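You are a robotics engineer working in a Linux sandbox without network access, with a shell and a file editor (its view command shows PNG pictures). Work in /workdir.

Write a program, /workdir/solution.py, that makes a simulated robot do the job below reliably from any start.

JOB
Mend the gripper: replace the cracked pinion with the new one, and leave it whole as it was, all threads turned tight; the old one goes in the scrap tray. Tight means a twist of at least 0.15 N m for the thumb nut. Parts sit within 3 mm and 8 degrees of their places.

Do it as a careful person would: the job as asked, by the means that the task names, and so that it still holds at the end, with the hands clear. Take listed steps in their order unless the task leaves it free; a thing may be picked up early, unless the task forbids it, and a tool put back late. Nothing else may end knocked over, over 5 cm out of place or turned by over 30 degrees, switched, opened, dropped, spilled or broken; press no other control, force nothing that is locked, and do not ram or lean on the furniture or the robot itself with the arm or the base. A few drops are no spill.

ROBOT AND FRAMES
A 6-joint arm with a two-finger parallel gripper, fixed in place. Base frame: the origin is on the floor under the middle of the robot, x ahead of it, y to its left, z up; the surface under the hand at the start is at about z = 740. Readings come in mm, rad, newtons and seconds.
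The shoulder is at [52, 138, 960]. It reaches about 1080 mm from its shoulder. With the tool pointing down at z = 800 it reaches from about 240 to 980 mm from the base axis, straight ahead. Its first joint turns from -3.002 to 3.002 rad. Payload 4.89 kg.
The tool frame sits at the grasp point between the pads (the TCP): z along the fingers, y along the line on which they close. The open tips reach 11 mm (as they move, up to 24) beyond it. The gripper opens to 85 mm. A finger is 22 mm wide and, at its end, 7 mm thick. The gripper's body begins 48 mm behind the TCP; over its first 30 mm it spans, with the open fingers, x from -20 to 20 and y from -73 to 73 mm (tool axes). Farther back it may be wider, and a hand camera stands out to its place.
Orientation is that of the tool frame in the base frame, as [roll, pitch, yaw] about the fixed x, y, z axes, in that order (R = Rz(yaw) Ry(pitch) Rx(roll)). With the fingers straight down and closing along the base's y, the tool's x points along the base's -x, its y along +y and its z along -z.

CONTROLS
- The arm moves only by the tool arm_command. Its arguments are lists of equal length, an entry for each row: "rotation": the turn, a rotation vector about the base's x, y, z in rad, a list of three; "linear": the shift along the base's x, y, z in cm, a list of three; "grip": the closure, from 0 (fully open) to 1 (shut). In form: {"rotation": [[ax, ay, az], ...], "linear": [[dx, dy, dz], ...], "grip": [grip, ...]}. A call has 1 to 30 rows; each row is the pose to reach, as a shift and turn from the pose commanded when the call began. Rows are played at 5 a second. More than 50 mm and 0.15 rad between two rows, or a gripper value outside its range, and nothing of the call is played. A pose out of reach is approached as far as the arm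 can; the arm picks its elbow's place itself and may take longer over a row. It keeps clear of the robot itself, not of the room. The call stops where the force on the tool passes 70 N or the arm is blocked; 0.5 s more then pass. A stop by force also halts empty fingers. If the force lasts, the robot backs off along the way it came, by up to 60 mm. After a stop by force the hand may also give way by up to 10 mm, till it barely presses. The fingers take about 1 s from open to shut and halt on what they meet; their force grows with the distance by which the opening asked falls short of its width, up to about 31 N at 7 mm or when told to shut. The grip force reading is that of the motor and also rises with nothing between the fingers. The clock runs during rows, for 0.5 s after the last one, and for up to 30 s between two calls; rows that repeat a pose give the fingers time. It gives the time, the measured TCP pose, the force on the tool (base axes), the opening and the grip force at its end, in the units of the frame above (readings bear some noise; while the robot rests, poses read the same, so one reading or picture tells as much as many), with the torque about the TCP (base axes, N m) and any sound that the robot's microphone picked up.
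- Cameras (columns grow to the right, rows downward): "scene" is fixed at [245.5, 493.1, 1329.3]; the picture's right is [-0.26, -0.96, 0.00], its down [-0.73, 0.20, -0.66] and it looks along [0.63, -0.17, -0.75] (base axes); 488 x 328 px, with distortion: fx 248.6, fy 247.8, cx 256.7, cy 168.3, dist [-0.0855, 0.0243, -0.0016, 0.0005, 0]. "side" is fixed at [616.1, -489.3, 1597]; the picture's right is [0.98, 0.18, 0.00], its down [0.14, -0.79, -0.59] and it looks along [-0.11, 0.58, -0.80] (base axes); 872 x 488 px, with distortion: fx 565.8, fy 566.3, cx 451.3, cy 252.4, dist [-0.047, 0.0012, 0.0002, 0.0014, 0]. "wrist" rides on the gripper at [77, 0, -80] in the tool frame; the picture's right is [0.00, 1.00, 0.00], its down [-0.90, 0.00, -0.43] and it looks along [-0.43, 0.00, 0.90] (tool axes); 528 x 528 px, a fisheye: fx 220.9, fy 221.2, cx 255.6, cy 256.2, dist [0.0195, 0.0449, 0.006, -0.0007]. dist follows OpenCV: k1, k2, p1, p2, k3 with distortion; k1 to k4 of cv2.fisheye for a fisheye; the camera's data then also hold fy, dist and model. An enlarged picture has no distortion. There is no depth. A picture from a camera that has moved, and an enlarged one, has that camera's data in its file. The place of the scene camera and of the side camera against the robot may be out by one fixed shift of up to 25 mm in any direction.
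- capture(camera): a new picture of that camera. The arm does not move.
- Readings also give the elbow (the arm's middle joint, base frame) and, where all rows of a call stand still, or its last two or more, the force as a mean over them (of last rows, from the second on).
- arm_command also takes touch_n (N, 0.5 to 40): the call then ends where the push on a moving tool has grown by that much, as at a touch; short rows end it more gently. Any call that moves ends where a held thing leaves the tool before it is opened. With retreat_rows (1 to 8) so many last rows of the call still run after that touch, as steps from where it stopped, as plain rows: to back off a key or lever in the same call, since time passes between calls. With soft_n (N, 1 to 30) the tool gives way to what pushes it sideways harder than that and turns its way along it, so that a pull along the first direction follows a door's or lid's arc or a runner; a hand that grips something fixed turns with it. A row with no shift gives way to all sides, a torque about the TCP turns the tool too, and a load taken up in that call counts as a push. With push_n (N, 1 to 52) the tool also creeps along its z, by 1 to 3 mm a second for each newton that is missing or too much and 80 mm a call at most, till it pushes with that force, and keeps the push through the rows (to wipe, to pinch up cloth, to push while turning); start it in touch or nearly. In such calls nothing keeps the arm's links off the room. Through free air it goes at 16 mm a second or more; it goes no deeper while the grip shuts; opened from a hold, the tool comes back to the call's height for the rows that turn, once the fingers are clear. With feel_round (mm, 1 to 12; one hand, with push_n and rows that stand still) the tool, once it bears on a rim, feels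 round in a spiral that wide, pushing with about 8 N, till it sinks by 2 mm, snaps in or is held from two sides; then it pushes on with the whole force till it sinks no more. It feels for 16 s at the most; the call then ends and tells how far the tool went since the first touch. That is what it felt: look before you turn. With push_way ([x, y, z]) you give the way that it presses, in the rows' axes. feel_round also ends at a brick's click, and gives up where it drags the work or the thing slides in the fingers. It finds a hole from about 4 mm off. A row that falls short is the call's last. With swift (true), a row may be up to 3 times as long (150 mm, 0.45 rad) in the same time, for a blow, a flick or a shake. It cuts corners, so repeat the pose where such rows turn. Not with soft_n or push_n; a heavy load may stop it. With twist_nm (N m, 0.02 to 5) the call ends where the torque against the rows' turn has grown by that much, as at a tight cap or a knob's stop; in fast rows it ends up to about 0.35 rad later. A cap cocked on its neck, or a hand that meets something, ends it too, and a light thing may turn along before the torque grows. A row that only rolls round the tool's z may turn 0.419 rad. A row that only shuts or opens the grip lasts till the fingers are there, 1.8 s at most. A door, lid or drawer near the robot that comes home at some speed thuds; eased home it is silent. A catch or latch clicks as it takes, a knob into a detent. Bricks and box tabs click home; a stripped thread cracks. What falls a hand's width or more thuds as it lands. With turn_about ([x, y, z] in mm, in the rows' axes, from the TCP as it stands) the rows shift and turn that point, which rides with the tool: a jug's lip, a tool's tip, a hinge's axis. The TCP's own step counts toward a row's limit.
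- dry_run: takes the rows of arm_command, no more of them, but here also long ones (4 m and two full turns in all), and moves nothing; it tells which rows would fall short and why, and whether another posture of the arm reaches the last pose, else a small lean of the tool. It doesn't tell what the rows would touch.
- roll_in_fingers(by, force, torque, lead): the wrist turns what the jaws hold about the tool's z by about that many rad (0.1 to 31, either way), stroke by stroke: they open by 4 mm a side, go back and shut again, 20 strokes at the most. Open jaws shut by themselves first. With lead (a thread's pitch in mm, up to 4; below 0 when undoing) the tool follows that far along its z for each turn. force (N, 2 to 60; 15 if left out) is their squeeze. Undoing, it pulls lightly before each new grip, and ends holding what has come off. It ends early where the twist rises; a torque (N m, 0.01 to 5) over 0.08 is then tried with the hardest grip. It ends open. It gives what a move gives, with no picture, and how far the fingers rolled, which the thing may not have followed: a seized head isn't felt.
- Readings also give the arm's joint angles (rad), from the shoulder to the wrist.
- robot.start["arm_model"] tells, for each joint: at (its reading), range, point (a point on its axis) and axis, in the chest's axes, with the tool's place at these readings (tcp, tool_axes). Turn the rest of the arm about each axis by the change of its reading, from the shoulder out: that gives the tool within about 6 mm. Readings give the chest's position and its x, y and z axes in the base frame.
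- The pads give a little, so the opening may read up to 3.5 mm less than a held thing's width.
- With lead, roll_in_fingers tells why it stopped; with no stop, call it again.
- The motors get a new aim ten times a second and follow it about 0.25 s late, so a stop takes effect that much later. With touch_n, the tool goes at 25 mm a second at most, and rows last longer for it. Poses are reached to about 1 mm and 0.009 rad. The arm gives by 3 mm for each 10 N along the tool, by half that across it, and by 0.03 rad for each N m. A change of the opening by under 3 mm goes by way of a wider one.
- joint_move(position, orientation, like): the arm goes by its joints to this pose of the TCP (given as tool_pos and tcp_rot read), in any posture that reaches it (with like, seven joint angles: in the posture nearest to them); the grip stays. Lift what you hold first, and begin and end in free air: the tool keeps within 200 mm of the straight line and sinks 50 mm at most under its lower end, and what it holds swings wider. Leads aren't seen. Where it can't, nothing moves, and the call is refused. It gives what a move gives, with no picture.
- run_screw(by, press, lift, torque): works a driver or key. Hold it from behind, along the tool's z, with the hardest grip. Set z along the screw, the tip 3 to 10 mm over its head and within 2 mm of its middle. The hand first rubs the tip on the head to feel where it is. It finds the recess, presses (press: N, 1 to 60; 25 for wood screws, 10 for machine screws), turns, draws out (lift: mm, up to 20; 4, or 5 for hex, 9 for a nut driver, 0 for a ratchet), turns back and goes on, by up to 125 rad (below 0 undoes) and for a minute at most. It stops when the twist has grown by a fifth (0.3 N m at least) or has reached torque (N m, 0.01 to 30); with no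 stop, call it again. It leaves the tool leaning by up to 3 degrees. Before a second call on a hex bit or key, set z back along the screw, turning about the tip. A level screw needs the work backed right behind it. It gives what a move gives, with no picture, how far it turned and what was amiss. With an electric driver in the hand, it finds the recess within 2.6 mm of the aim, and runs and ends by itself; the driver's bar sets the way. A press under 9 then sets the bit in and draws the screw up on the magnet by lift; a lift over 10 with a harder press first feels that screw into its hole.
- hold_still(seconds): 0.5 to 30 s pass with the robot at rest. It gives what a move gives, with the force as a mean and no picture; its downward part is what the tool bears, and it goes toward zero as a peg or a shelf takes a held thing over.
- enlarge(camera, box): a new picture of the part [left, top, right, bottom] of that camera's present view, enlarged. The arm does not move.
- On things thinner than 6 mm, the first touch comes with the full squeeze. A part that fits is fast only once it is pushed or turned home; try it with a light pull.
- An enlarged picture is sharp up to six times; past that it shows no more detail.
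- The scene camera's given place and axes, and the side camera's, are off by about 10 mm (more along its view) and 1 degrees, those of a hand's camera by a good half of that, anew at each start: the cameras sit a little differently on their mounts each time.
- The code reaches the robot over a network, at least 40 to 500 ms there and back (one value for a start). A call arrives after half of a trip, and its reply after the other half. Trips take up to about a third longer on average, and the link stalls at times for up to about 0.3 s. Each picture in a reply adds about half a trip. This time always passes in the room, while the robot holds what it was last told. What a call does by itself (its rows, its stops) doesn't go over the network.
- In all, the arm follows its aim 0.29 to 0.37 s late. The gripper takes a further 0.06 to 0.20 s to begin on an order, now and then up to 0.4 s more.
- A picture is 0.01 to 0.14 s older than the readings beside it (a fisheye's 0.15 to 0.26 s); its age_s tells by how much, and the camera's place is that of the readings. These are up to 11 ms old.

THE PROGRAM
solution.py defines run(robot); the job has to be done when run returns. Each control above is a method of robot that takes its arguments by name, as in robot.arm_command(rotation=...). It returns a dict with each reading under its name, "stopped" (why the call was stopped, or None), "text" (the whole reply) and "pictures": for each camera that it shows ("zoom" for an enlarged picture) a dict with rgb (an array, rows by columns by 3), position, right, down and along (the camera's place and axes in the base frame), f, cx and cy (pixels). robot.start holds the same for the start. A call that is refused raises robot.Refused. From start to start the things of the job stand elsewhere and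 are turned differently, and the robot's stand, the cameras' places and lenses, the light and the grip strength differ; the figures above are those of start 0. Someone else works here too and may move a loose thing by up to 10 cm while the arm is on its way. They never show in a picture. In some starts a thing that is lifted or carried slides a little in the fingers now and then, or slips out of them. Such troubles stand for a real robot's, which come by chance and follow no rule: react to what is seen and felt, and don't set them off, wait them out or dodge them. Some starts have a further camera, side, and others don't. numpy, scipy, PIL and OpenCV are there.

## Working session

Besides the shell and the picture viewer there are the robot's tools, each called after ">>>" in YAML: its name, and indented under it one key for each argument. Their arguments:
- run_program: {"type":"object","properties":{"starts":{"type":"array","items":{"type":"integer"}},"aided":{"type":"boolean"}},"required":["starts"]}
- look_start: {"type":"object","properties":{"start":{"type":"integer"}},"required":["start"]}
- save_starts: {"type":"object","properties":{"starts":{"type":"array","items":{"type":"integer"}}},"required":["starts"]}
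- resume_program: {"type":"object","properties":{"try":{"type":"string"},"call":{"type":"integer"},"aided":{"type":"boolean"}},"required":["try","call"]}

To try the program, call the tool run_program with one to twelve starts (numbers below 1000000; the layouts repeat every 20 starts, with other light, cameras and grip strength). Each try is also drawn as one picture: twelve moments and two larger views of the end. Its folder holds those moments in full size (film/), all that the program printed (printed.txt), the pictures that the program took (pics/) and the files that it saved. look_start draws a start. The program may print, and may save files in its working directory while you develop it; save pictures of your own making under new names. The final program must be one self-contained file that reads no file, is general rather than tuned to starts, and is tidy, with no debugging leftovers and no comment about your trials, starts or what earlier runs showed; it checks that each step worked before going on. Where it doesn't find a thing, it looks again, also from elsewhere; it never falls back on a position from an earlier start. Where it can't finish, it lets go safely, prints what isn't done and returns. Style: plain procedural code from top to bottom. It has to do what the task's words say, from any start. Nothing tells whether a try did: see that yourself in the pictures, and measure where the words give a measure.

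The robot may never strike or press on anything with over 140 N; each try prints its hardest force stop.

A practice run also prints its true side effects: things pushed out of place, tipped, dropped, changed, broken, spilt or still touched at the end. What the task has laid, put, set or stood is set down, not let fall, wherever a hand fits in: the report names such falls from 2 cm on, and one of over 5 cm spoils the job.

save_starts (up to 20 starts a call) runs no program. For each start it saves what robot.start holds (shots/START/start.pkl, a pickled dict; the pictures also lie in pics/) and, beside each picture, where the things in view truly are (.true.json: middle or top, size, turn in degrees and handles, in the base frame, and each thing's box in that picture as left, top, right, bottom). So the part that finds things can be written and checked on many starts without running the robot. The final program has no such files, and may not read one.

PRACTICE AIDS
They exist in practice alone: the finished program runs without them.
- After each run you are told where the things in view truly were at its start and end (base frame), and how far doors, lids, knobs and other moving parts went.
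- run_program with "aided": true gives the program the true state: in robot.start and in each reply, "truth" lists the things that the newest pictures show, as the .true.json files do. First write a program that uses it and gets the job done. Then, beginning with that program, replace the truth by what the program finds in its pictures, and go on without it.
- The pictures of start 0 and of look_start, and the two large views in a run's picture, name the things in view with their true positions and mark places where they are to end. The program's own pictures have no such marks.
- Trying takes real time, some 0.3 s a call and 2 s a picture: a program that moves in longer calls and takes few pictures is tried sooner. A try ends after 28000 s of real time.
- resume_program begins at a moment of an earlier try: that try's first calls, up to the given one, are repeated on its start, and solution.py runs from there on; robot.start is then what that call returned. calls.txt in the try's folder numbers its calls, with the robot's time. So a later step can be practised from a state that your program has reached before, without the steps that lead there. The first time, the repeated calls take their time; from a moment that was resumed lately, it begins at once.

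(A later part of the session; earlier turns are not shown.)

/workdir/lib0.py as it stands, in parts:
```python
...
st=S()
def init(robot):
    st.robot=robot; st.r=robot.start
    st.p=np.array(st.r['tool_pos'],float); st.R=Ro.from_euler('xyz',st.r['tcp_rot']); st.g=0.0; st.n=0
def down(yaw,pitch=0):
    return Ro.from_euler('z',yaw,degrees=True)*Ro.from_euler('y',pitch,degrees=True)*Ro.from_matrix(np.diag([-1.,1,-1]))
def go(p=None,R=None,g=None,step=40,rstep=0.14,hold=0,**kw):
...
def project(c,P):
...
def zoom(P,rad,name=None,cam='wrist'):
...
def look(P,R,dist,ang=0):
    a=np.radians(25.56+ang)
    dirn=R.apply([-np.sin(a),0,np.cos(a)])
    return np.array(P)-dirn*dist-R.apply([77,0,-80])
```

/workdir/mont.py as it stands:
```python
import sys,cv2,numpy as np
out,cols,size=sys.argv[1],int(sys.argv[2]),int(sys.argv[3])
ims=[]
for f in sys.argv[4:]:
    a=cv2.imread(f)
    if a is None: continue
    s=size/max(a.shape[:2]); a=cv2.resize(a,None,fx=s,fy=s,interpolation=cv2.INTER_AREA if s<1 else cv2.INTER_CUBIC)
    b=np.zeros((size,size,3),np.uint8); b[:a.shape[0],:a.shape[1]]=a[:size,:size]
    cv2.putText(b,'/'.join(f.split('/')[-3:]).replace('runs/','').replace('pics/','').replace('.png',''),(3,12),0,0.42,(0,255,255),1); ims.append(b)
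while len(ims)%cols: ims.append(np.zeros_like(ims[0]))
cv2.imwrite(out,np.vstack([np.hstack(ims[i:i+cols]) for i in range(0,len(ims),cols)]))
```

>>> run_program:
  starts: [0]

```text
start 0: the program ran to its end; ended at 106 s after 84 calls; force stops 0; side effects: none; picture: runs/004_start0/film.png
truly, at the start (base frame, mm): gripper jaw middle [552.0, 156.0, 815.0], turned -45.0 degrees; gripper jaw middle [594.0, 141.0, 815.0], turned 135.0 degrees; new pinion middle [323.0, 320.0, 752.0], turned -69.0 degrees; bearing bridge middle [573.0, 148.0, 832.0], turned -45.0 degrees; thumb nut middle [536.0, 112.0, 835.0], turned -45.0 degrees; thumb nut middle [610.0, 185.0, 835.0], turned -45.0 degrees; cracked pinion middle [573.0, 148.0, 797.0], turned -45.0 degrees; scrap top [820.0, -99.0, 744.0], turned -48.0 degrees; leaflet middle [798.0, 355.0, 873.0], turned -63.0 degrees
truly, at the end (base frame, mm): gripper jaw middle [552.0, 156.0, 815.0], turned -45.0 degrees; gripper jaw middle [594.0, 141.0, 815.0], turned 135.0 degrees; new pinion middle [323.0, 320.0, 752.0], turned -69.0 degrees; bearing bridge middle [573.0, 148.0, 832.0], turned -45.0 degrees; thumb nut middle [536.0, 112.0, 835.0], turned -45.0 degrees; thumb nut middle [610.0, 185.0, 835.0], turned -45.0 degrees; cracked pinion middle [573.0, 148.0, 797.0], turned -45.0 degrees; scrap top [820.0, -99.0, 744.0], turned -48.0 degrees; leaflet middle [798.0, 355.0, 873.0], turned -63.0 degrees; scrap tray middle [820.0, -99.0, 755.0], turned -48.0 degrees
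-0.52  0.9  -0.36] [-0.03 -0.    0.02] [-0.1, -0.2, -0.4] None [0.01, -0.02, 0.01] 85.1
step 34.5 [-0.52  0.6  -0.36] [-0.03 -0.    0.02] [0.0, -0.2, -0.7] None [-0.02, -0.02, 0.01] 85.1
step 35.5 [-0.52  0.4  -0.36] [-0.03 -0.    0.02] [0.5, 0.7, -1.1] None [-0.01, 0.02, 0.0] 85.1
step 36.5 [-0.52  0.3  -0.36] [-0.03 -0.    0.02] [-0.9, 0.8, 0.5] None [-0.02, -0.02, -0.03] 85.1
step 37.5 [-0.52  0.1  -0.36] [-0.03 -0.    0.02] [0.4, 0.4, 0.2] None [-0.01, 0.01, 0.01] 85.1
step 38.5 [-0.22  0.7   0.54] [-0.03 -0.    0.02] [0.1, 0.0, 0.4] None [-0.01, -0.05, -0.01] 85.1
view 43.9 [0.11 0.9  0.34] [-0.05  0.08  0.01] [0.0, 0.4, -0.5] [-0.11, -0.02, 0.0] [-0.03, -0.02, -0.02] 85.1
view 47.5 [ 0.   -0.12  0.24] [-0.11  0.21  0.16] [-0.1, -0.1, -0.7] [-0.01, -0.11, -0.1] [-0.02, -0.03, 0.0] 85.1
view 51.0 [-0.11  0.6   0.14] [-0.1   0.29  0.08] [-0.1, -0.3, 0.4] [0.06, 0.06, 0.11] [-0.01, 0.0, -0.01] 85.1
view 54.5 [ 0.1  -0.41 -0.06] [0.02 0.01 0.06] [-0.3, -0.3, 1.0] [0.17, 0.01, -0.23] [-0.01, 0.01, 0.0] 85.1
view 58.8 [-0.    0.81 -0.36] [ 0.18 -0.1   0.  ] [-0.5, 0.4, -1.2] [-0.17, -0.19, -0.04] [0.01, 0.02, 0.0] 85.1
view 62.3 [-0.41  0.4  -0.46] [ 0.16 -0.28  0.09] [0.7, 0.7, -0.5] [0.1, -0.19, -0.14] [-0.02, 0.01, -0.05] 85.1
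view 65.8 [-1.    0.52  0.14] [-0.17  0.03  0.18] [1.1, -0.2, 0.4] [-0.04, 0.23, 0.21] [-0.01, 0.02, 0.0] 85.1
view 69.4 [-0.19  0.1  -0.26] [-0.22  0.08  0.16] [0.1, 1.3, -0.6] [-0.12, 0.02, -0.07] [0.0, -0.03, -0.01] 85.1
view 75.3 [-0.34  0.1  -0.08] [ 0.08  0.19 -0.05] [0.3, 1.0, -0.7] [-0.03, 0.04, 0.2] [0.0, -0.01, 0.03] 85.1
view 79.2 [0.04 1.1  0.26] [ 0.09 -0.18 -0.07] [-0.3, 0.6, -0.2] [0.06, 0.0, 0.05] [-0.01, -0.01, -0.01] 85.1
view 82.5 [ 0.67 -0.1   0.91] [ 0.09 -0.   -0.09] [-0.5, 0.8, 0.9] [-0.06, 0.01, 0.17] [0.0, 0.0, -0.02] 85.1
view 87.7 [-0.1   1.26  0.52] [-0.19 -0.03 -0.03] [0.3, -0.5, 0.2] [0.05, -0.02, -0.27] [-0.04, -0.01, 0.0] 85.1
view 91.4 [-1.1   0.45 -1.12] [ 0.16 -0.03 -0.17] [-0.7, 0.1, 0.2] [0.14, 0.13, -0.1] [0.02, -0.01, -0.03] 85.1
grip 97.5 [ 0.38 -0.2   0.24] [ 0.09  0.11 -0.21] [0.5, -0.5, -0.4] [-0.06, 0.07, -0.07] [0.01, -0.01, 0.0] 59.1
0.0
grip 100.1 [ 0.38 -0.2   0.24] [ 0.09  0.11 -0.21] [0.1, 0.0, 0.1] [0.06, -0.07, -0.13] [0.02, -0.01, -0.01] 42.2
0.0
grip 102.7 [ 0.38 -0.2   0.24] [ 0.09  0.11 -0.21] [-0.2, -0.4, -0.1] [0.05, 0.07, 0.11] [0.03, -0.03, 0.01] 24.9
0.1
grip 105.2 [ 0.38 -0.2   0.24] [ 0.09  0.11 -0.21] [-0.1, -0.2, 0.0] [-0.01, -0.21, 0.1] [-0.01, 0.01, -0.01] 0.0
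23.0
```

```bash
cd /workdir; head -27 runs/004_start0/printed.txt | cut -c1-70; cat > cal1.py <<'E'
import pickle,numpy as np,cv2,sys
from scipy.spatial.transform import Rotation as Ro
from scipy.optimize import least_squares
from lib0 import project
np.set_printoptions(precision=2,suppress=True,linewidth=200)
D='runs/004_start0/'
Z=[pickle.load(open(D+f'v{n}.pkl','rb')) for n in range(20)]
C=np.array([573,148,0.]);Rb=Ro.from_euler('z',-45,degrees=True).as_matrix()
def back(z,u,h):
    d=z['right']*(u[0]-z['cx'])/z['f']+z['down']*(u[1]-z['cy'])/z['f']+z['along']
    return z['position']+d*(h-z['position'][2])/d[2]
Cn=np.array([77,0,-80.]); a=np.radians(25.5)
Rn=np.array([[0,1,0],[-np.cos(a),0,-np.sin(a)],[-np.sin(a),0,np.cos(a)]]).T
P0=np.array([[-62,-34,798],[-62,-26,798],[62,26,798],[62,34,798],[0,-52,843],[0,52,843.]])
obs=[]
for k,z in enumerate(Z):
    a=z['rgb'].astype(np.float32); r,g,b=a.transpose(2,0,1)
    m=((r>1.7*g)&(r>1.3*b)&(r>50)).astype(np.uint8)
    n,l,s,c=cv2.connectedComponentsWithStats(m)
    for i in range(1,n):
        if not 20<s[i,4]<400: continue
        w=cv2.dilate((l==i).astype(np.uint8),np.ones((3,3)))*np.clip(r-np.maximum(g,b)*1.0,0,None)
        yy,xx=np.nonzero(w); u=np.array([(xx*w[yy,xx]).sum(),(yy*w[yy,xx]).sum()])/w.sum()
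        p=(Rb.T@(back(z,u,798)-C))[:2]
        if abs(abs(p[0])-62)>12: continue
        j=(0 if p[0]<0 else 2)
        others=[(Rb.T@(back(z,c[q],798)-C))[:2] for q in range(1,n) if q!=i and 20<s[q,4]<400]
        o=[q for q in others if np.linalg.norm(q-p)<12]
        if not o: continue
        j+=int(p[1]>o[0][1]); obs.append((k,j,u))
    m=((r>1.8*b)&(g>1.4*b)&(r>60)).astype(np.uint8)
    cs,h=cv2.findContours(m,cv2.RETR_CCOMP,cv2.CHAIN_APPROX_NONE)
    for cc,hh in zip(cs,h[0]):
        if hh[3]>=0 and cv2.contourArea(cc)>60 and k not in (15,16,18,19):
            u=np.array(cv2.fitEllipse(cc)[0]); p=Rb.T@(back(z,u,843)-C); obs.append((k,4+int(p[1]>0),u))
def cam(z,x,mode):
    Rc=np.array([z['right'],z['down'],z['along']]).T; pos=z['position']
    if mode:
        Rt=Ro.from_euler('xyz',z['tcp_rot']).as_matrix(); Rc=Rt@Rn; pos=z['tool_pos']+Rt@Cn
    Rt=Rc@Rn.T
    c=dict(z); c['position']=pos+Rt@x[:3]; R2=Rc@Ro.from_rotvec(x[3:6]/100).as_matrix()
    c['right'],c['down'],c['along']=R2.T; c['f']=z['f']*(1+x[6]/100)
    return c
for z in Z:
    R=Ro.from_euler('xyz',z['tcp_rot']).as_matrix(); Rc=np.array([z['right'],z['down'],z['along']]).T
    print(R.T@(z['position']-z['tool_pos']),np.degrees(Ro.from_matrix(R.T@Rc).as_euler('xyz')))
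for mode in (0,1):
    def res(x,pr=True):
        P=x[7:].reshape(-1,3)@Rb.T+C
        cs=[cam(z,x,mode) for z in Z]
        return np.concatenate([project(cs[k],P[j])[0]-u for k,j,u in obs]+[x[:3]/30,x[3:7]/3])
    s=least_squares(res,np.r_[np.zeros(7),P0.ravel()])
    print(s.x[:7]); print(s.x[7:].reshape(-1,3).tolist().__repr__()[:0],s.x[7:].reshape(-1,3)); print(np.sqrt(np.diag(np.linalg.inv(s.jac.T@s.jac)))[:10]*s.fun.std()); print(s.fun.std())
    E=s.fun[:-7].reshape(-1,2); K=np.array([o[0] for o in obs])
    for k in range(len(Z)): print(k,E[K==k].mean(0),E[K==k].std(0).max().round(2),end='; ')
    print()
E
python3 cal1.py
```

```text
arr 2.8 [-1.42 -1.1   1.34] [-0.03 -0.    0.02] [0.2, -0.3, 0.1] None 
held 4.7 [-1.42 -1.1   1.54] [-0.03 -0.    0.02] [0.4, -0.1, 0.1] [0.0
arr 6.9 [0.28 0.6  0.24] [-0.03 -0.11  0.02] [0.2, -0.2, -0.2] None [-
held 8.6 [0.38 0.6  0.24] [-0.03 -0.    0.02] [-0.6, -0.5, -0.3] [-0.0
arr 10.9 [-0.72  0.4   2.14] [-0.03  0.11  0.02] [-0.2, -0.5, -0.7] No
held 12.5 [-0.62  0.4   1.94] [-0.03 -0.    0.02] [0.2, 0.0, 0.4] [0.2
arr 14.8 [-1.62  0.    0.74] [0.09 0.   0.02] [0.1, 0.0, -0.6] None [-
held 16.4 [-1.42  0.3   0.64] [-0.03 -0.    0.02] [-0.1, -0.2, -0.4] [
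arr 18.7 [-0.32  0.3  -0.16] [-0.09 -0.    0.02] [0.1, -0.4, -0.3] Non
held 20.4 [-0.32  0.2  -0.26] [-0.03 -0.    0.02] [0.3, -0.5, -0.1] [0
arr 22.6 [-0.42  0.3  -0.16] [-0.03 -0.11  0.02] [-0.4, -1.0, 0.2] Non
held 24.3 [-0.42  0.3  -0.26] [-0.03 -0.    0.02] [-0.9, 0.5, 0.5] [-0
step 25.6 [-0.62  0.3  -0.26] [-0.03 -0.    0.02] [-0.4, -0.3, -0.7] N
step 26.6 [ 0.28  0.   -0.26] [-0.03 -0.    0.02] [0.6, -0.8, 0.7] Non
step 27.5 [ 0.08  0.   -0.26] [-0.03 -0.    0.02] [0.0, -1.0, 0.5] Non
step 28.5 [-0.12  0.   -0.26] [-0.03 -0.    0.02] [0.0, 0.3, 0.5] None
step 29.5 [-0.32  0.   -0.26] [-0.03 -0.    0.02] [-1.0, -0.8, -0.1] N
step 30.5 [ 0.28 -0.3  -0.26] [-0.03 -0.    0.02] [0.4, 0.0, -1.0] Non
step 31.5 [ 0.08 -0.3  -0.26] [-0.03 -0.    0.02] [-0.5, -0.4, -0.4] N
step 32.5 [ 0.08 -0.5  -0.26] [-0.03 -0.    0.02] [-0.4, -0.6, 0.8] No
step 33.5 [-0.52  0.9  -0.36] [-0.03 -0.    0.02] [-0.1, -0.2, -0.4] N
step 34.5 [-0.52  0.6  -0.36] [-0.03 -0.    0.02] [0.0, -0.2, -0.7] No
step 35.5 [-0.52  0.4  -0.36] [-0.03 -0.    0.02] [0.5, 0.7, -1.1] Non
step 36.5 [-0.52  0.3  -0.36] [-0.03 -0.    0.02] [-0.9, 0.8, 0.5] Non
step 37.5 [-0.52  0.1  -0.36] [-0.03 -0.    0.02] [0.4, 0.4, 0.2] None
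step 38.5 [-0.22  0.7   0.54] [-0.03 -0.    0.02] [0.1, 0.0, 0.4] None
view 43.9 [0.11 0.9  0.34] [-0.05  0.08  0.01] [0.0, 0.4, -0.5] [-0.11
[ 76.6    0.08 -80.4 ] [-25.56   0.1   89.93]
[ 76.7    0.08 -80.3 ] [-25.57   0.1   89.94]
[ 76.7    0.28 -80.3 ] [-25.56   0.11  89.93]
[ 76.4    0.58 -80.2 ] [-25.56   0.11  89.95]
[ 76.8   -0.02 -80.3 ] [-25.56   0.09  89.93]
[ 76.7    0.38 -80.1 ] [-25.56   0.1   89.95]
[ 76.7    0.28 -80.1 ] [-25.56   0.1   89.94]
[ 76.85  -0.17 -80.2 ] [-25.47  -0.13  89.92]
[ 76.86  -0.4  -80.05] [-25.58  -0.09  89.92]
[ 76.87   0.19 -79.69] [-25.66  -0.02  89.95]
[ 76.75  -0.03 -80.1 ] [-25.62  -0.04  89.86]
[ 76.7    0.34 -80.  ] [-25.5    0.1   89.92]
[ 77.16   0.32 -80.2 ] [-25.45   0.13  89.86]
[ 77.16   0.5  -80.13] [-25.48   0.05  89.93]
[ 77.21  -0.04 -80.21] [-25.36  -0.    89.88]
[ 76.37   0.16 -80.25] [-25.51   0.14  89.97]
[ 76.37   0.4  -80.04] [-25.59   0.07  89.91]
[ 76.5    0.51 -80.3 ] [-25.5    0.07  89.93]
[ 76.59  -0.17 -80.02] [-25.55  -0.02  89.91]
[ 76.71  -0.42 -80.23] [-25.59  -0.03  89.96]
[-1.47 -2.8  -1.15 -0.07 -0.19  0.03 -0.2 ]
 [[-63.59 -33.94 795.3 ]
 [-63.67 -25.78 795.31]
 [ 62.62  27.61 795.05]
 [ 62.56  35.79 795.1 ]
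 [ -0.26 -51.05 844.28]
 [ -0.89  52.78 844.18]]
[0.08 0.07 0.39 0.05 0.1  0.23 0.13 0.15 0.18 0.11]
0.23608823730431455
0 [ 0.46 -0.17] 0.07; 1 [ 0.45 -0.07] 0.05; 2 [-0.06 -0.03] 0.13; 3 [-0.44 -0.08] 0.13; 4 [0.2  0.07] 0.11; 5 [-0.1   0.08] 0.09; 6 [0.   0.13] 0.09; 7 [-0.07 -0.02] 0.13; 8 [ 0.1  -0.08] 0.12; 9 [-0.01  0.37] 0.12; 10 [-0.04  0.21] 0.11; 11 [-0.05 -0.13] 0.13; 12 [0.08 0.26] 0.13; 13 [-0.14 -0.1 ] 0.2; 14 [ 0.3  -0.05] 0.19; 15 [-0.25 -0.25] 0.29; 16 [ 0.   -0.41] 0.14; 17 [-0.43  0.11] 0.15; 18 [-0.02 -0.11] 0.18; 19 [0.31 0.03] 0.06; 
[-1.43 -3.09 -0.64 -0.06 -0.09  0.29  0.02]
 [[-63.39 -34.32 795.58]
 [-63.44 -26.2  795.58]
 [ 62.21  26.44 795.48]
 [ 62.19  34.57 795.51]
 [ -0.44 -51.51 844.18]
 [ -0.7   51.92 843.78]]
[0.11 0.09 0.53 0.07 0.14 0.32 0.18 0.21 0.24 0.15]
0.32487566026404396
0 [ 0.22 -0.06] 0.11; 1 [ 0.21 -0.09] 0.08; 2 [ 0.17 -0.14] 0.24; 3 [0.5  0.52] 0.17; 4 [-0.38 -0.31] 0.13; 5 [ 0.29 -0.03] 0.08; 6 [0.17 0.02] 0.04; 7 [ 0.05 -0.38] 0.11; 8 [-0.38 -0.4 ] 0.11; 9 [0.52 0.24] 0.2; 10 [-0.91  0.02] 0.23; 11 [-0.2  -0.03] 0.08; 12 [ 0.06 -0.17] 0.15; 13 [-0.01  0.51] 0.12; 14 [-0.47 -0.02] 0.16; 15 [-0.04  0.27] 0.09; 16 [0.12 0.31] 0.26; 17 [-0.03 -0.17] 0.12; 18 [0.28 0.15] 0.18; 19 [0.15 0.17] 0.07; 
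```

```bash
cd /workdir; cat >> lib0.py <<'E'
np.set_printoptions(precision=2,suppress=True,linewidth=200)
CEN=np.array([572.76,148.49,0]); RB=Ro.from_euler('z',-45,degrees=True)
def W(x,y,z): return CEN+RB.apply([x,y,z])
def rep(t,r=None):
    r=r or st.r
    e=np.degrees((Ro.from_euler('xyz',r['tcp_rot'])*down(0).inv()).as_euler('xyz'))
    extra={k:v for k,v in r.items() if k not in ('text','clock','tool_pos','tcp_rot','force','mean force','ft_torque','grip_width','finger_force','joint angles','elbow',"joints allow a turn about the tool's z of",'chest position','chest axes','truth','pictures') and v is not None}
    print(t,r['clock'],RB.inv().apply(np.array(r['tool_pos'])-CEN),e,'F',r.get('mean force',r['force']),r['ft_torque'],'w',r['grip_width'],r['finger_force'],extra)
def sync():
    st.p=np.array(st.r['tool_pos'],float); st.R=Ro.from_euler('xyz',st.r['tcp_rot'])
def G(w): return float(np.clip(1-w/85,0,1))
def fine(p,R=None,tol=0.4):
    go(p,R)
    for i in range(4):
        e=np.array(p)-st.r['tool_pos']
        if np.abs(e).max()<tol: break
        go(st.p+e*0.8)
def inhand(name,rad=30):
    R=Ro.from_euler('xyz',st.r['tcp_rot'])
    return zoom(np.array(st.r['tool_pos'])+R.apply([0,0,18]),rad,name)
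def truth(*names):
    r=st.robot.capture(camera='side')
    for t in r.get('truth',[]):
        if any(n in t['name'] for n in names): print('   T',t['name'],RB.inv().apply(np.array(t.get('centre',t.get('top')))-CEN).round(1),t['size'],t['yaw'],t.get('tilt'),t.get('foot_top_z'))
E
cat lib0.py > solution.py; cat >> solution.py <<'E'
def run(robot):
    init(robot)
    go(W(0,-52,900),down(0),G(42))
    fine(W(0,-52,855.5)); rep('at'); inhand('a0')
    go(g=1,hold=4); rep('grip'); inhand('a1')
    for i in range(4):
        st.r=robot.roll_in_fingers(by=-25,lead=-1.0,force=20,torque=0.6); rep('roll'); print(st.r['text']); truth('nut'); inhand(f'b{i}')
        if st.r['grip_width']<28: break
E
```

```text
(no output)
```

>>> run_program:
  starts: [0]
  aided: true

```text
start 0: the program ran to its end; ended at 244 s after 21 calls; force stops 0; side effects: none; picture: runs/005_start0/film.png
truly, at the start (base frame, mm): gripper jaw middle [552.0, 156.0, 815.0], turned -45.0 degrees; gripper jaw middle [594.0, 141.0, 815.0], turned 135.0 degrees; new pinion middle [323.0, 320.0, 752.0], turned -69.0 degrees; bearing bridge middle [573.0, 148.0, 832.0], turned -45.0 degrees; thumb nut middle [536.0, 112.0, 835.0], turned -45.0 degrees; thumb nut middle [610.0, 185.0, 835.0], turned -45.0 degrees; cracked pinion middle [573.0, 148.0, 797.0], turned -45.0 degrees; scrap top [820.0, -99.0, 744.0], turned -48.0 degrees; leaflet middle [798.0, 355.0, 873.0], turned -63.0 degrees
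truly, at the end (base frame, mm): gripper jaw middle [552.0, 156.0, 815.0], turned -45.0 degrees; gripper jaw middle [594.0, 141.0, 815.0], turned 135.0 degrees; new pinion middle [323.0, 320.0, 752.0], turned -69.0 degrees; bearing bridge middle [573.0, 148.0, 832.0], turned -45.0 degrees; thumb nut middle [536.0, 112.0, 841.0], turned -75.0 degrees; thumb nut middle [610.0, 185.0, 835.0], turned -45.0 degrees; cracked pinion middle [573.0, 148.0, 797.0], turned -45.0 degrees; scrap top [820.0, -99.0, 744.0], turned -48.0 degrees; leaflet middle [798.0, 355.0, 873.0], turned -63.0 degrees; scrap tray middle [820.0, -99.0, 755.0], turned -48.0 degrees

fingers rolled: -15.184
strokes: 6
   T thumb nut [ -0.2 -51.8 838. ] [26.0, 26.0, 15.0] 105.0 0 [830.0, 845.0]
   T thumb nut [  0.5  52.1 835. ] [26.0, 26.0, 15.0] -45.0 0 [828.0, 843.0]
roll 139.8 [ -0.19 -51.94 862.3 ] [  0.49  -0.11 149.52] F [0.01, -0.02, 0.1] [0.01, 0.02, 0.0] w 38.7 0.2 {'fingers rolled': -12.566, 'strokes': 5}
clock: 139.8
tool_pos: [535.9, 111.9, 862.3]
tcp_rot: [3.133, 0.002, -0.532]
force: [0.0, 0.1, -0.3]
mean force: [0.01, -0.02, 0.1]
ft_torque: [0.01, 0.02, 0.0]
grip_width: 38.7
finger_force: 0.2
joint angles: [-0.044, 0.211, 0.0, 2.122, 2.327, 1.578, -2.653]
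elbow: [147.9, 5.6, 1379.5]
chest position: [0.0, 0.1, 960.1]
chest axes: [[1.0, 0.0, 0.0], [0.0, 1.0, 0.0], [0.0, 0.0, 1.0]]
fingers rolled: -12.566
strokes: 5
   T thumb nut [ -0.2 -51.8 840. ] [26.0, 26.0, 15.0] 105.0 0 [832.0, 847.0]
   T thumb nut [  0.5  52.1 835. ] [26.0, 26.0, 15.0] -45.0 0 [828.0, 843.0]
roll 202.9 [  0.23 -51.65 865.2 ] [ -0.21  -0.46 149.4 ] F [-0.12, 0.16, -0.06] [0.02, 0.01, 0.0] w 38.7 0.0 {'fingers rolled': -12.566, 'strokes': 5}
clock: 202.9
tool_pos: [536.4, 111.8, 865.2]
tcp_rot: [-3.138, 0.008, -0.534]
force: [0.1, 0.1, -0.5]
mean force: [-0.12, 0.16, -0.06]
ft_torque: [0.02, 0.01, 0.0]
grip_width: 38.7
finger_force: 0.0
joint angles: [-0.051, 0.202, 0.0, 2.122, 2.32, 1.564, -2.656]
elbow: [145.6, 2.3, 1374.7]
chest position: [0.0, 0.1, 960.1]
chest axes: [[1.0, 0.0, 0.0], [0.0, 1.0, 0.0], [0.0, 0.0, 1.0]]
fingers rolled: -12.566
strokes: 5
   T thumb nut [ -0.2 -51.8 841. ] [26.0, 26.0, 15.0] 106.0 0 [834.0, 849.0]
   T thumb nut [  0.5  52.1 835. ] [26.0, 26.0, 15.0] -45.0 0 [828.0, 843.0]
roll 243.8 [  0.09 -51.94 865.9 ] [ 0.26  0.11 15.9 ] F [0.05, 0.05, 0.11] [0.01, 0.0, 0.04] w 38.7 0.0 {'stopped': 'it turns too hard, or the strokes slip, at about 0.34 N m', 'fingers rolled': -3.613, 'strokes': 4}
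clock: 243.8
tool_pos: [536.1, 111.7, 865.9]
tcp_rot: [3.137, -0.002, -2.864]
force: [0.3, -0.7, 0.0]
mean force: [0.05, 0.05, 0.11]
ft_torque: [0.01, 0.0, 0.04]
grip_width: 38.7
finger_force: 0.0
joint angles: [-0.051, 0.201, 0.0, 2.122, 2.32, 1.566, -0.326]
elbow: [145.8, 3.1, 1376.8]
chest position: [0.0, 0.1, 960.1]
chest axes: [[1.0, 0.0, 0.0], [0.0, 1.0, 0.0], [0.0, 0.0, 1.0]]
fingers rolled: -3.613
strokes: 4
stopped: it turns too hard, or the strokes slip, at about 0.34 N m
   T thumb nut [ -0.2 -51.8 841. ] [26.0, 26.0, 15.0] -75.0 0 [834.0, 849.0]
   T thumb nut [  0.5  52.1 835. ] [26.0, 26.0, 15.0] -45.0 0 [828.0, 843.0]
```

```bash
cd /workdir; D=runs/005_start0; grep -E '^(at|grip |roll)' $D/printed.txt; python3 mont.py pics/m.png 3 400 $D/a?.png $D/b?.png
```

```text
at 6.9 [ -0.19 -51.51 855.6 ] [-0.03  0.    0.02] F [-0.2, -0.2, -0.5] [0.02, 0.0, -0.02] w 41.8 0.1 {}
grip 9.6 [  0.09 -51.8  855.7 ] [-0.09  0.    0.02] F [0.02, -0.49, 0.18] [-0.05, -0.02, 0.0] w 25.9 31.1 {}
roll 77.1 [  0.23 -51.94 858.6 ] [ -0.09  -0.11 149.69] F [0.13, 0.16, 0.11] [0.0, -0.03, -0.03] w 38.6 0.1 {'fingers rolled': -15.184, 'strokes': 6}
roll 139.8 [ -0.19 -51.94 862.3 ] [  0.49  -0.11 149.52] F [0.01, -0.02, 0.1] [0.01, 0.02, 0.0] w 38.7 0.2 {'fingers rolled': -12.566, 'strokes': 5}
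roll 202.9 [  0.23 -51.65 865.2 ] [ -0.21  -0.46 149.4 ] F [-0.12, 0.16, -0.06] [0.02, 0.01, 0.0] w 38.7 0.0 {'fingers rolled': -12.566, 'strokes': 5}
roll 243.8 [  0.09 -51.94 865.9 ] [ 0.26  0.11 15.9 ] F [0.05, 0.05, 0.11] [0.01, 0.0, 0.04] w 38.7 0.0 {'stopped': 'it turns too hard, or the strokes slip, at about 0.34 N m', 'fingers rolled': -3.613, 'strokes': 4}
```

View /workdir/pics/m.png

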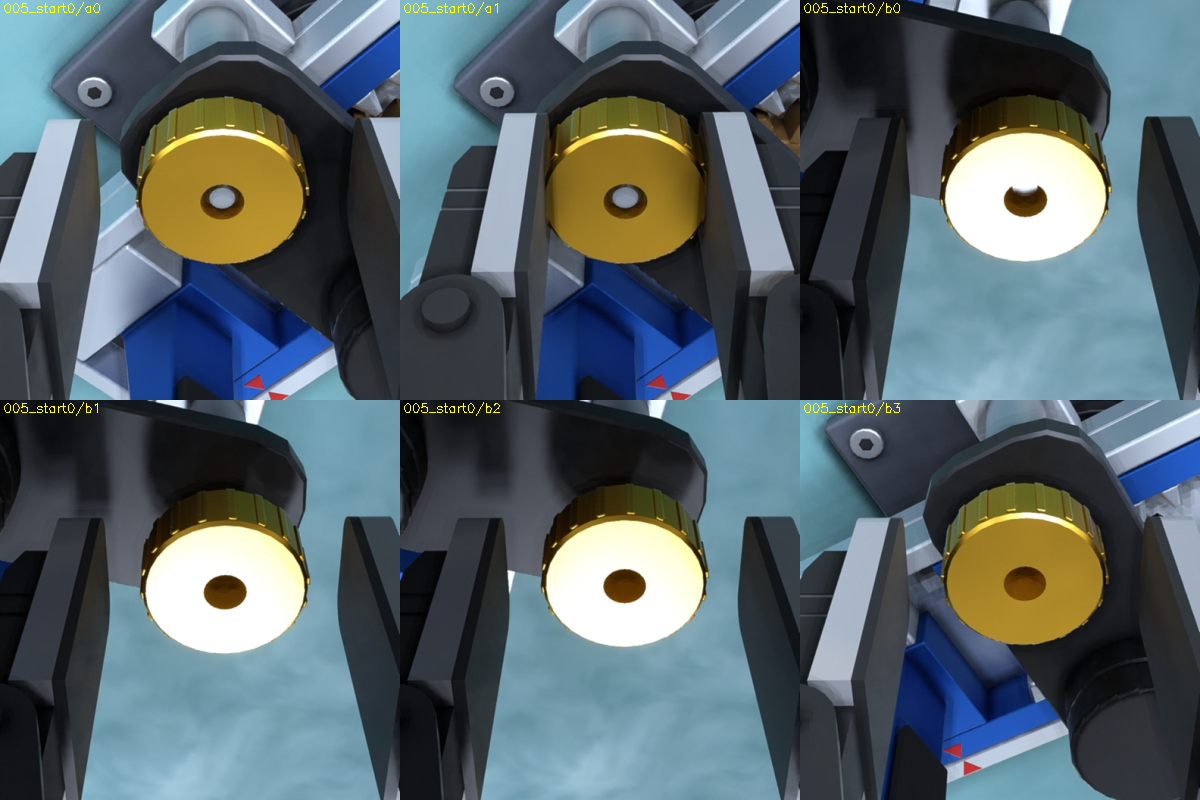

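```bash
cd /workdir; cat >> lib0.py <<'E'
def spin(ang,dz,g=None,rs=0.4,**kw):
    g=st.g if g is None else g
    n=int(np.ceil(abs(ang)/rs))
    st.r=st.robot.arm_command(rotation=[[0,0,ang*(i+1)/n] for i in range(n)],linear=[[0,0,dz/10*(i+1)/n] for i in range(n)],grip=[g]*n,**kw)
    if st.r['stopped']: sync()
    else: st.R=Ro.from_rotvec([0,0,ang])*st.R; st.p=st.p+[0,0,dz]
    return st.r
E
cat lib0.py > solution.py; cat >> solution.py <<'E'
def run(robot):
    init(robot)
    go(W(0,-52,900),down(0),G(40))
    spin(-np.pi/2,0)
    z=855.0
    fine(W(0,-52,z)); rep('at')
    for i in range(18):
        go(g=1); 
        spin(np.pi,0.5,rs=0.14); z+=0.5; go(hold=2); rep(f'turned {i}')
        if i>=10:
            go(st.p+[0,0,1.5],hold=3); rep('  pull'); truth('nut')
            if abs(st.r['mean force'][2])<1: break
            go(st.p-[0,0,1.5])
        go(g=G(34)); spin(-np.pi,0)
    inhand('a0')
    go(st.p+[0,0,8],hold=3); rep('lift'); truth('nut'); inhand('a1')
E
```

```text
(no output)
```

>>> run_program:
  starts: [0]
  aided: true

```text
start 0: the program ran to its end; ended at 160 s after 74 calls; force stops 0; side effects: gr nut0 is still touched; picture: runs/006_start0/film.png
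truly, at the start (base frame, mm): gripper jaw middle [552.0, 156.0, 815.0], turned -45.0 degrees; gripper jaw middle [594.0, 141.0, 815.0], turned 135.0 degrees; new pinion middle [323.0, 320.0, 752.0], turned -69.0 degrees; bearing bridge middle [573.0, 148.0, 832.0], turned -45.0 degrees; thumb nut middle [536.0, 112.0, 835.0], turned -45.0 degrees; thumb nut middle [610.0, 185.0, 835.0], turned -45.0 degrees; cracked pinion middle [573.0, 148.0, 797.0], turned -45.0 degrees; scrap top [820.0, -99.0, 744.0], turned -48.0 degrees; leaflet middle [798.0, 355.0, 873.0], turned -63.0 degrees
truly, at the end (base frame, mm): gripper jaw middle [552.0, 156.0, 815.0], turned -45.0 degrees; gripper jaw middle [594.0, 141.0, 815.0], turned 135.0 degrees; new pinion middle [323.0, 320.0, 752.0], turned -69.0 degrees; bearing bridge middle [573.0, 148.0, 832.0], turned -45.0 degrees; thumb nut middle [536.0, 112.0, 851.0], turned -45.0 degrees; thumb nut middle [610.0, 185.0, 835.0], turned -45.0 degrees; cracked pinion middle [573.0, 148.0, 797.0], turned -45.0 degrees; scrap top [820.0, -99.0, 744.0], turned -48.0 degrees; leaflet middle [798.0, 355.0, 873.0], turned -63.0 degrees; scrap tray middle [820.0, -99.0, 755.0], turned -48.0 degrees
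at 8.5 [  0.23 -52.5  854.7 ] [ -0.09  -0.11 -89.82] F [-0.5, 0.6, 0.4] [0.0, -0.02, 0.0] w 41.0 0.1 {}
turned 0 16.7 [  0.3  -52.29 855.2 ] [ 0.03  0.23 90.16] F [-1.21, -2.39, 2.91] [-0.01, -0.05, -0.05] w 26.0 30.8 {}
turned 1 30.1 [  0.52 -52.22 854.6 ] [ 0.09  0.11 89.93] F [-0.03, -0.09, -3.66] [-0.02, 0.02, 0.01] w 26.1 30.6 {}
turned 2 43.1 [ -0.33 -51.8  855.8 ] [-0.09 -0.11 90.22] F [1.15, 3.37, 0.09] [-0.01, 0.02, -0.01] w 26.1 31.0 {}
turned 3 55.1 [ -0.47 -51.51 855.9 ] [-0.02  0.11 90.22] F [-3.67, 1.55, 0.85] [-0.01, -0.05, -0.05] w 26.1 30.8 {}
turned 4 67.6 [  0.02 -52.15 856.5 ] [-0.09  0.   89.99] F [0.07, 0.16, -0.12] [0.02, -0.02, 0.01] w 26.2 30.8 {}
turned 5 80.1 [  0.02 -52.01 857.  ] [ 0.03  0.   89.87] F [-0.08, 0.06, 0.22] [-0.01, -0.02, 0.02] w 25.9 30.7 {}
turned 6 92.1 [ -0.12 -51.72 857.7 ] [-0.09 -0.17 90.1 ] F [0.18, 3.42, 2.17] [-0.02, 0.05, 0.0] w 26.0 31.0 {}
turned 7 104.9 [  0.02 -51.87 857.6 ] [ 0.09  0.11 89.87] F [0.14, -0.01, 0.08] [0.0, 0.0, 0.06] w 26.0 30.3 {}
turned 8 116.8 [ -0.05 -51.94 858.1 ] [ 0.09  0.   90.1 ] F [-0.17, -0.23, -3.1] [0.02, 0.0, 0.02] w 25.7 30.8 {}
turned 9 128.8 [ -0.05 -51.8  859.8 ] [-0.09  0.   89.87] F [-0.75, 0.09, 2.52] [0.0, 0.01, -0.03] w 26.1 30.2 {}
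turned 10 140.7 [ -0.12 -51.72 859.5 ] [-0.03  0.   89.82] F [-0.09, 0.01, -0.14] [0.0, 0.0, -0.01] w 26.0 31.3 {}
  pull 142.3 [ -0.12 -51.72 859.5 ] [-0.03  0.   89.82] F [-0.1, -0.1, -3.17] [0.0, -0.04, -0.01] w 26.0 31.0 {}
   T thumb nut [ -0.2 -51.8 841. ] [26.0, 26.0, 15.0] 135.0 0 [833.0, 848.0]
   T thumb nut [  0.5  52.1 835. ] [26.0, 26.0, 15.0] -45.0 0 [828.0, 843.0]
turned 11 155.5 [ -0.12 -51.72 859.9 ] [-0.21  0.   89.93] F [0.07, 0.12, 0.17] [0.03, -0.03, 0.01] w 25.9 30.3 {}
  pull 157.1 [  0.23 -51.65 861.6 ] [-0.21  0.   89.93] F [-1.27, 0.32, -0.52] [0.0, 0.02, 0.01] w 25.9 31.1 {}
   T thumb nut [ -0.2 -51.8 843. ] [26.0, 26.0, 15.0] -45.0 0 [836.0, 851.0]
   T thumb nut [  0.5  52.1 835. ] [26.0, 26.0, 15.0] -45.0 0 [828.0, 843.0]
lift 159.3 [  0.16 -51.58 869.4 ] [-0.21  0.   89.93] F [-0.14, 0.17, -0.22] [0.0, -0.03, -0.03] w 25.9 30.7 {}
   T thumb nut [ -0.2 -51.8 851. ] [26.0, 26.0, 15.0] -45.0 0 [843.0, 858.0]
   T thumb nut [  0.5  52.1 835. ] [26.0, 26.0, 15.0] -45.0 0 [828.0, 843.0]
```

```bash
cd /workdir; cut -c1-170 $(ls -d runs/* | tail -1)/printed.txt | head -32
```

```text
at 8.5 [  0.23 -52.5  854.7 ] [ -0.09  -0.11 -89.82] F [-0.5, 0.6, 0.4] [0.0, -0.02, 0.0] w 41.0 0.1 {}
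turned 0 16.7 [  0.3  -52.29 855.2 ] [ 0.03  0.23 90.16] F [-1.21, -2.39, 2.91] [-0.01, -0.05, -0.05] w 26.0 30.8 {}
turned 1 30.1 [  0.52 -52.22 854.6 ] [ 0.09  0.11 89.93] F [-0.03, -0.09, -3.66] [-0.02, 0.02, 0.01] w 26.1 30.6 {}
turned 2 43.1 [ -0.33 -51.8  855.8 ] [-0.09 -0.11 90.22] F [1.15, 3.37, 0.09] [-0.01, 0.02, -0.01] w 26.1 31.0 {}
turned 3 55.1 [ -0.47 -51.51 855.9 ] [-0.02  0.11 90.22] F [-3.67, 1.55, 0.85] [-0.01, -0.05, -0.05] w 26.1 30.8 {}
turned 4 67.6 [  0.02 -52.15 856.5 ] [-0.09  0.   89.99] F [0.07, 0.16, -0.12] [0.02, -0.02, 0.01] w 26.2 30.8 {}
turned 5 80.1 [  0.02 -52.01 857.  ] [ 0.03  0.   89.87] F [-0.08, 0.06, 0.22] [-0.01, -0.02, 0.02] w 25.9 30.7 {}
turned 6 92.1 [ -0.12 -51.72 857.7 ] [-0.09 -0.17 90.1 ] F [0.18, 3.42, 2.17] [-0.02, 0.05, 0.0] w 26.0 31.0 {}
turned 7 104.9 [  0.02 -51.87 857.6 ] [ 0.09  0.11 89.87] F [0.14, -0.01, 0.08] [0.0, 0.0, 0.06] w 26.0 30.3 {}
turned 8 116.8 [ -0.05 -51.94 858.1 ] [ 0.09  0.   90.1 ] F [-0.17, -0.23, -3.1] [0.02, 0.0, 0.02] w 25.7 30.8 {}
turned 9 128.8 [ -0.05 -51.8  859.8 ] [-0.09  0.   89.87] F [-0.75, 0.09, 2.52] [0.0, 0.01, -0.03] w 26.1 30.2 {}
turned 10 140.7 [ -0.12 -51.72 859.5 ] [-0.03  0.   89.82] F [-0.09, 0.01, -0.14] [0.0, 0.0, -0.01] w 26.0 31.3 {}
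  pull 142.3 [ -0.12 -51.72 859.5 ] [-0.03  0.   89.82] F [-0.1, -0.1, -3.17] [0.0, -0.04, -0.01] w 26.0 31.0 {}
   T thumb nut [ -0.2 -51.8 841. ] [26.0, 26.0, 15.0] 135.0 0 [833.0, 848.0]
   T thumb nut [  0.5  52.1 835. ] [26.0, 26.0, 15.0] -45.0 0 [828.0, 843.0]
turned 11 155.5 [ -0.12 -51.72 859.9 ] [-0.21  0.   89.93] F [0.07, 0.12, 0.17] [0.03, -0.03, 0.01] w 25.9 30.3 {}
  pull 157.1 [  0.23 -51.65 861.6 ] [-0.21  0.   89.93] F [-1.27, 0.32, -0.52] [0.0, 0.02, 0.01] w 25.9 31.1 {}
   T thumb nut [ -0.2 -51.8 843. ] [26.0, 26.0, 15.0] -45.0 0 [836.0, 851.0]
   T thumb nut [  0.5  52.1 835. ] [26.0, 26.0, 15.0] -45.0 0 [828.0, 843.0]
lift 159.3 [  0.16 -51.58 869.4 ] [-0.21  0.   89.93] F [-0.14, 0.17, -0.22] [0.0, -0.03, -0.03] w 25.9 30.7 {}
   T thumb nut [ -0.2 -51.8 851. ] [26.0, 26.0, 15.0] -45.0 0 [843.0, 858.0]
   T thumb nut [  0.5  52.1 835. ] [26.0, 26.0, 15.0] -45.0 0 [828.0, 843.0]
```

```bash
cd /workdir; cat >> lib0.py <<'E'
def touch(dz,n=3,step=2,**kw):
    k=int(np.ceil(abs(dz)/step))
    st.r=st.robot.arm_command(rotation=[[0,0,0]]*k,linear=[[0,0,dz/10*(i+1)/k] for i in range(k)],grip=[st.g]*k,touch_n=n,**kw)
    if st.r['stopped']:
        st.p=st.p.copy(); st.p[2]=st.r['tool_pos'][2]
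    else: st.p=st.p+[0,0,dz]
    return st.r
def yaw(): return np.degrees((st.R*down(0).inv()).as_euler('xyz')[2])
def setdown(x,y,z,w,yw=45):
    go([st.p[0],st.p[1],905]); go(W(x,y,905),down(yw)); go(W(x,y,z+6),hold=1); touch(-10); rep('set'); go(g=G(w),hold=1); rep('open'); go(W(x,y,905))
def unscrew(y):
    go(W(0,y,900),down(0),G(40)); spin(np.radians(-150),0)
    fine(W(0,y,855.0))
    for i in range(9):
        go(g=1); spin(np.radians(300),300/360); rep(f'turned {i}')
        if i>=6:
            go(st.p+[0,0,2.5],hold=3); rep('  pull')
            if abs(st.r['mean force'][2])<1.5: break
            go(st.p-[0,0,2.5])
        go(g=G(34)); spin(np.radians(-300),0)
    go(st.p+[0,0,20],step=8); spin(np.radians(-105),0)
def view(P,name,rad=30,yw=0,dist=150,ang=-20,pitch=0):
    R=down(yw,pitch); go(look(P,R,dist,ang),R,hold=2); zoom(P,rad,name)
E
cat lib0.py > solution.py; cat >> solution.py <<'E'
def run(robot):
    init(robot)
    unscrew(-52); setdown(150,-100,767,42); truth('nut')
    unscrew(52); setdown(220,-100,767,42); truth('nut')
    view(W(0,0,828),'c0',80,45,200)
    go(W(0,0,900),down(45),G(50)); fine(W(0,0,846)); go(g=1,hold=2); rep('bridge'); inhand('c1',70)
    for i in range(3): go(st.p+[0,0,7],step=2,hold=2); rep('lift')
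    inhand('c2',70); truth('bridge','bear','bush')
    setdown(190,30,764,52); truth('bridge')
    view(W(0,0,828),'c3',70,45,200)
    view(W(0,0,820),'c4',25,0,190,0,-25)
    view(W(0,-52,830),'c5',25,0,190,0,-25)
    view(W(190,30,746),'c6',75,45,200)
    view(W(150,-100,750),'c7',25,45,150)
    go(W(0,0,920),down(0))
    truth('bear','bush','pinion')
E
```

```text
(no output)
```

>>> run_program:
  starts: [0]
  aided: true

```text
start 0: the program ran to its end; ended at 250 s after 129 calls; force stops 0; side effects: none; picture: runs/007_start0/film.png
truly, at the start (base frame, mm): gripper jaw middle [552.0, 156.0, 815.0], turned -45.0 degrees; gripper jaw middle [594.0, 141.0, 815.0], turned 135.0 degrees; new pinion middle [323.0, 320.0, 752.0], turned -69.0 degrees; bearing bridge middle [573.0, 148.0, 832.0], turned -45.0 degrees; thumb nut middle [536.0, 112.0, 835.0], turned -45.0 degrees; thumb nut middle [610.0, 185.0, 835.0], turned -45.0 degrees; cracked pinion middle [573.0, 148.0, 797.0], turned -45.0 degrees; scrap top [820.0, -99.0, 744.0], turned -48.0 degrees; leaflet middle [798.0, 355.0, 873.0], turned -63.0 degrees
truly, at the end (base frame, mm): gripper jaw middle [553.0, 154.0, 815.0], turned -45.0 degrees; gripper jaw middle [606.0, 167.0, 778.0], turned 144.0 degrees; new pinion middle [323.0, 320.0, 752.0], turned -69.0 degrees; spacer bush middle [573.0, 148.0, 815.0], turned -40.0 degrees; shaft bearing middle [573.0, 148.0, 825.0], turned -40.0 degrees; bearing bridge middle [729.0, 36.0, 750.0], turned -45.0 degrees; thumb nut middle [609.0, -28.0, 747.0], turned 90.0 degrees; thumb nut middle [658.0, -77.0, 747.0], turned 90.0 degrees; cracked pinion middle [573.0, 148.0, 797.0], turned -42.0 degrees; scrap top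 [820.0, -99.0, 744.0], turned -48.0 degrees; leaflet middle [798.0, 355.0, 873.0], turned -63.0 degrees; scrap tray middle [820.0, -99.0, 755.0], turned -48.0 degrees
 [  0.09  -0.11 149.98] F [0.6, 0.3, 0.0] [-0.02, 0.0, 0.03] w 25.8 30.5 {}
  pull 191.6 [ -0.12  51.8  863.8 ] [  0.09   0.   149.92] F [-0.09, -0.06, -0.7] [0.02, 0.0, 0.01] w 25.8 30.5 {}
set 203.6 [220.   -98.89 765.6 ] [-0.02 -0.11 45.3 ] F [-0.2, 0.7, 0.8] [-0.02, 0.0, 0.02] w 25.8 30.5 {'stopped': "stopped in row 5: the force on the tool changed by as much as was asked; the commanded pose now lies on the row's line, as far along as the tool got", 'stopped in row 5': "the force on the tool changed by as much as was asked; the commanded pose now lies on the row's line, as far along as the tool got"}
open 205.2 [220.07 -98.82 765.6 ] [-0.02 -0.11 45.3 ] F [-0.11, 0.08, -0.02] [0.01, -0.02, 0.02] w 42.3 0.1 {}
   T thumb nut [150.4 -99.2 747. ] [26.0, 26.0, 15.0] 90.0 0 [740.0, 755.0]
   T thumb nut [219.7 -99.2 747. ] [26.0, 26.0, 15.0] 90.0 0 [740.0, 755.0]
bridge 218.0 [  0.66  -0.32 846.4 ] [ 0.09 -0.11 44.72] F [-0.99, 0.88, 0.13] [0.03, 0.04, 0.01] w 36.0 30.8 {}
lift 220.3 [  0.59  -0.25 853.1 ] [-0.03 -0.11 44.78] F [0.22, 0.11, -0.41] [-0.02, 0.01, 0.03] w 36.0 31.1 {}
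lift 222.3 [  1.01   0.18 859.7 ] [ 0.09  0.   44.78] F [-2.66, 0.95, -1.19] [0.03, 0.04, -0.01] w 36.0 30.5 {}
lift 224.3 [  0.73   0.18 867.3 ] [-0.03 -0.11 44.78] F [0.04, 0.12, -0.57] [0.0, 0.02, 0.0] w 36.0 30.6 {}
   T spacer bush [  0.5  -0.2 815. ] [17.0, 17.0, 12.0] -45.0 0 [809.0, 821.0]
   T bearing bridge [  1.2   0.5 853. ] [36.0, 132.0, 20.0] -45.0 1 [843.0, 863.0]
set 231.2 [189.88  30.65 764.6 ] [-0.03 -0.11 44.78] F [0.8, -1.0, 0.5] [-0.02, 0.02, 0.02] w 36.0 30.9 {'stopped': "stopped in row 5: the force on the tool changed by as much as was asked; the commanded pose now lies on the row's line, as far along as the tool got", 'stopped in row 5': "the force on the tool changed by as much as was asked; the commanded pose now lies on the row's line, as far along as the tool got"}
open 232.7 [189.88  30.65 764.6 ] [-0.03 -0.11 44.78] F [-0.16, -0.05, -0.11] [0.0, 0.04, 0.01] w 52.4 0.2 {}
   T bearing bridge [190.   30.9 750. ] [36.0, 132.0, 20.0] -45.0 0 [740.0, 760.0]
   T new pinion [-297.9  -55.3  752. ] [42.0, 42.0, 24.0] -69.0 0 [740.0, 764.0]
   T spacer bush [  0.5  -0.2 815. ] [17.0, 17.0, 12.0] -40.0 0 [809.0, 821.0]
   T shaft bearing [  0.5  -0.2 825. ] [22.0, 22.0, 9.0] -40.0 0 [821.0, 830.0]
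   T bearing bridge [190.   30.9 750. ] [36.0, 132.0, 20.0] -45.0 0 [740.0, 760.0]
   T cracked pinion [  0.5  -0.2 797. ] [42.0, 42.0, 24.0] -42.0 0 [785.0, 809.0]
```

```bash
cd /workdir; D=$(ls -d runs/* | tail -1); cut -c1-170 $D/printed.txt | head -20; tail -1 $D/calls.txt; python3 mont.py pics/m.png 4 400 $D/c?.png
```

```text
turned 0 14.1 [ -0.33 -52.22 855.4 ] [ -0.09  -0.23 150.21] F [-1.9, 3.9, 3.2] [0.0, 0.22, -0.04] w 25.7 30.8 {}
turned 1 24.7 [ -0.4  -52.29 855.4 ] [ -0.09  -0.17 149.98] F [-3.8, 0.9, 0.8] [0.03, 0.0, -0.02] w 26.0 31.4 {}
turned 2 34.7 [  0.16 -52.01 856.6 ] [ -0.02   0.11 149.98] F [-0.5, 0.3, -0.8] [0.0, -0.02, -0.01] w 25.9 30.6 {}
turned 3 44.6 [  0.09 -51.94 857.2 ] [ -0.09   0.11 149.81] F [0.0, 0.1, 0.0] [0.02, 0.02, -0.04] w 25.8 30.8 {}
turned 4 54.8 [ -0.19 -52.08 859.  ] [  0.09  -0.17 150.26] F [-3.2, 1.0, 3.0] [0.03, 0.12, -0.02] w 25.9 30.7 {}
turned 5 65.6 [  0.16 -52.01 858.8 ] [  0.09   0.   149.81] F [-1.0, 0.9, 0.3] [-0.01, -0.02, -0.04] w 26.0 30.7 {}
turned 6 75.4 [ -0.05 -52.08 859.6 ] [ -0.03  -0.11 149.98] F [-3.6, 0.4, 0.9] [-0.01, 0.01, 0.02] w 26.0 30.9 {}
  pull 77.0 [ -0.05 -52.08 859.6 ] [ -0.03  -0.11 149.98] F [-2.6, 0.98, -4.71] [0.06, -0.05, -0.02] w 26.0 30.8 {}
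turned 7 88.5 [  0.52 -52.22 860.3 ] [  0.09   0.11 149.98] F [-0.1, 0.1, -0.7] [-0.03, 0.0, 0.0] w 26.0 31.1 {}
  pull 90.1 [  0.23 -51.37 862.1 ] [  0.09   0.11 149.98] F [0.08, -0.12, -0.22] [-0.06, 0.01, 0.01] w 26.0 30.4 {}
set 99.6 [149.86 -99.74 765.8 ] [ 0.03  0.11 44.9 ] F [0.9, 1.0, -0.2] [0.02, 0.0, 0.0] w 26.0 31.0 {'stopped': "stopped in row 5: the force on the tool changed by as muc
open 101.2 [149.86 -99.74 765.8 ] [ 0.03  0.11 44.9 ] F [-0.07, -0.01, 0.06] [-0.03, 0.02, -0.04] w 42.3 0.0 {}
   T thumb nut [150.4 -99.2 747. ] [26.0, 26.0, 15.0] 90.0 0 [740.0, 755.0]
   T thumb nut [  0.5  52.1 835. ] [26.0, 26.0, 15.0] -45.0 0 [828.0, 843.0]
turned 0 114.8 [ -0.12  51.94 855.8 ] [ -0.09   0.   150.38] F [0.1, 1.2, 3.1] [-0.01, 0.0, -0.01] w 26.2 30.9 {}
turned 1 125.2 [ -0.05  52.01 855.8 ] [ -0.03  -0.29 150.26] F [-2.8, 1.0, 0.8] [-0.07, -0.06, -0.03] w 26.2 30.8 {}
turned 2 135.1 [  0.3   52.22 857.1 ] [ -0.21  -0.11 149.92] F [0.6, 0.1, 0.4] [-0.01, -0.01, -0.03] w 25.9 30.8 {}
turned 3 144.9 [ -0.26  52.08 857.5 ] [ -0.21   0.   149.92] F [0.7, 0.4, 0.3] [-0.04, -0.03, -0.03] w 26.0 31.1 {}
turned 4 156.0 [ -0.19  52.15 857.6 ] [  0.21   0.   149.92] F [-0.4, -0.1, -0.3] [0.02, 0.03, 0.01] w 25.7 31.1 {}
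turned 5 166.6 [ -0.69  51.8  859.3 ] [ -0.21  -0.17 150.09] F [1.1, 2.1, 0.5] [0.0, -0.01, -0.01] w 25.9 30.8 {}
129 249.9 s capture
```

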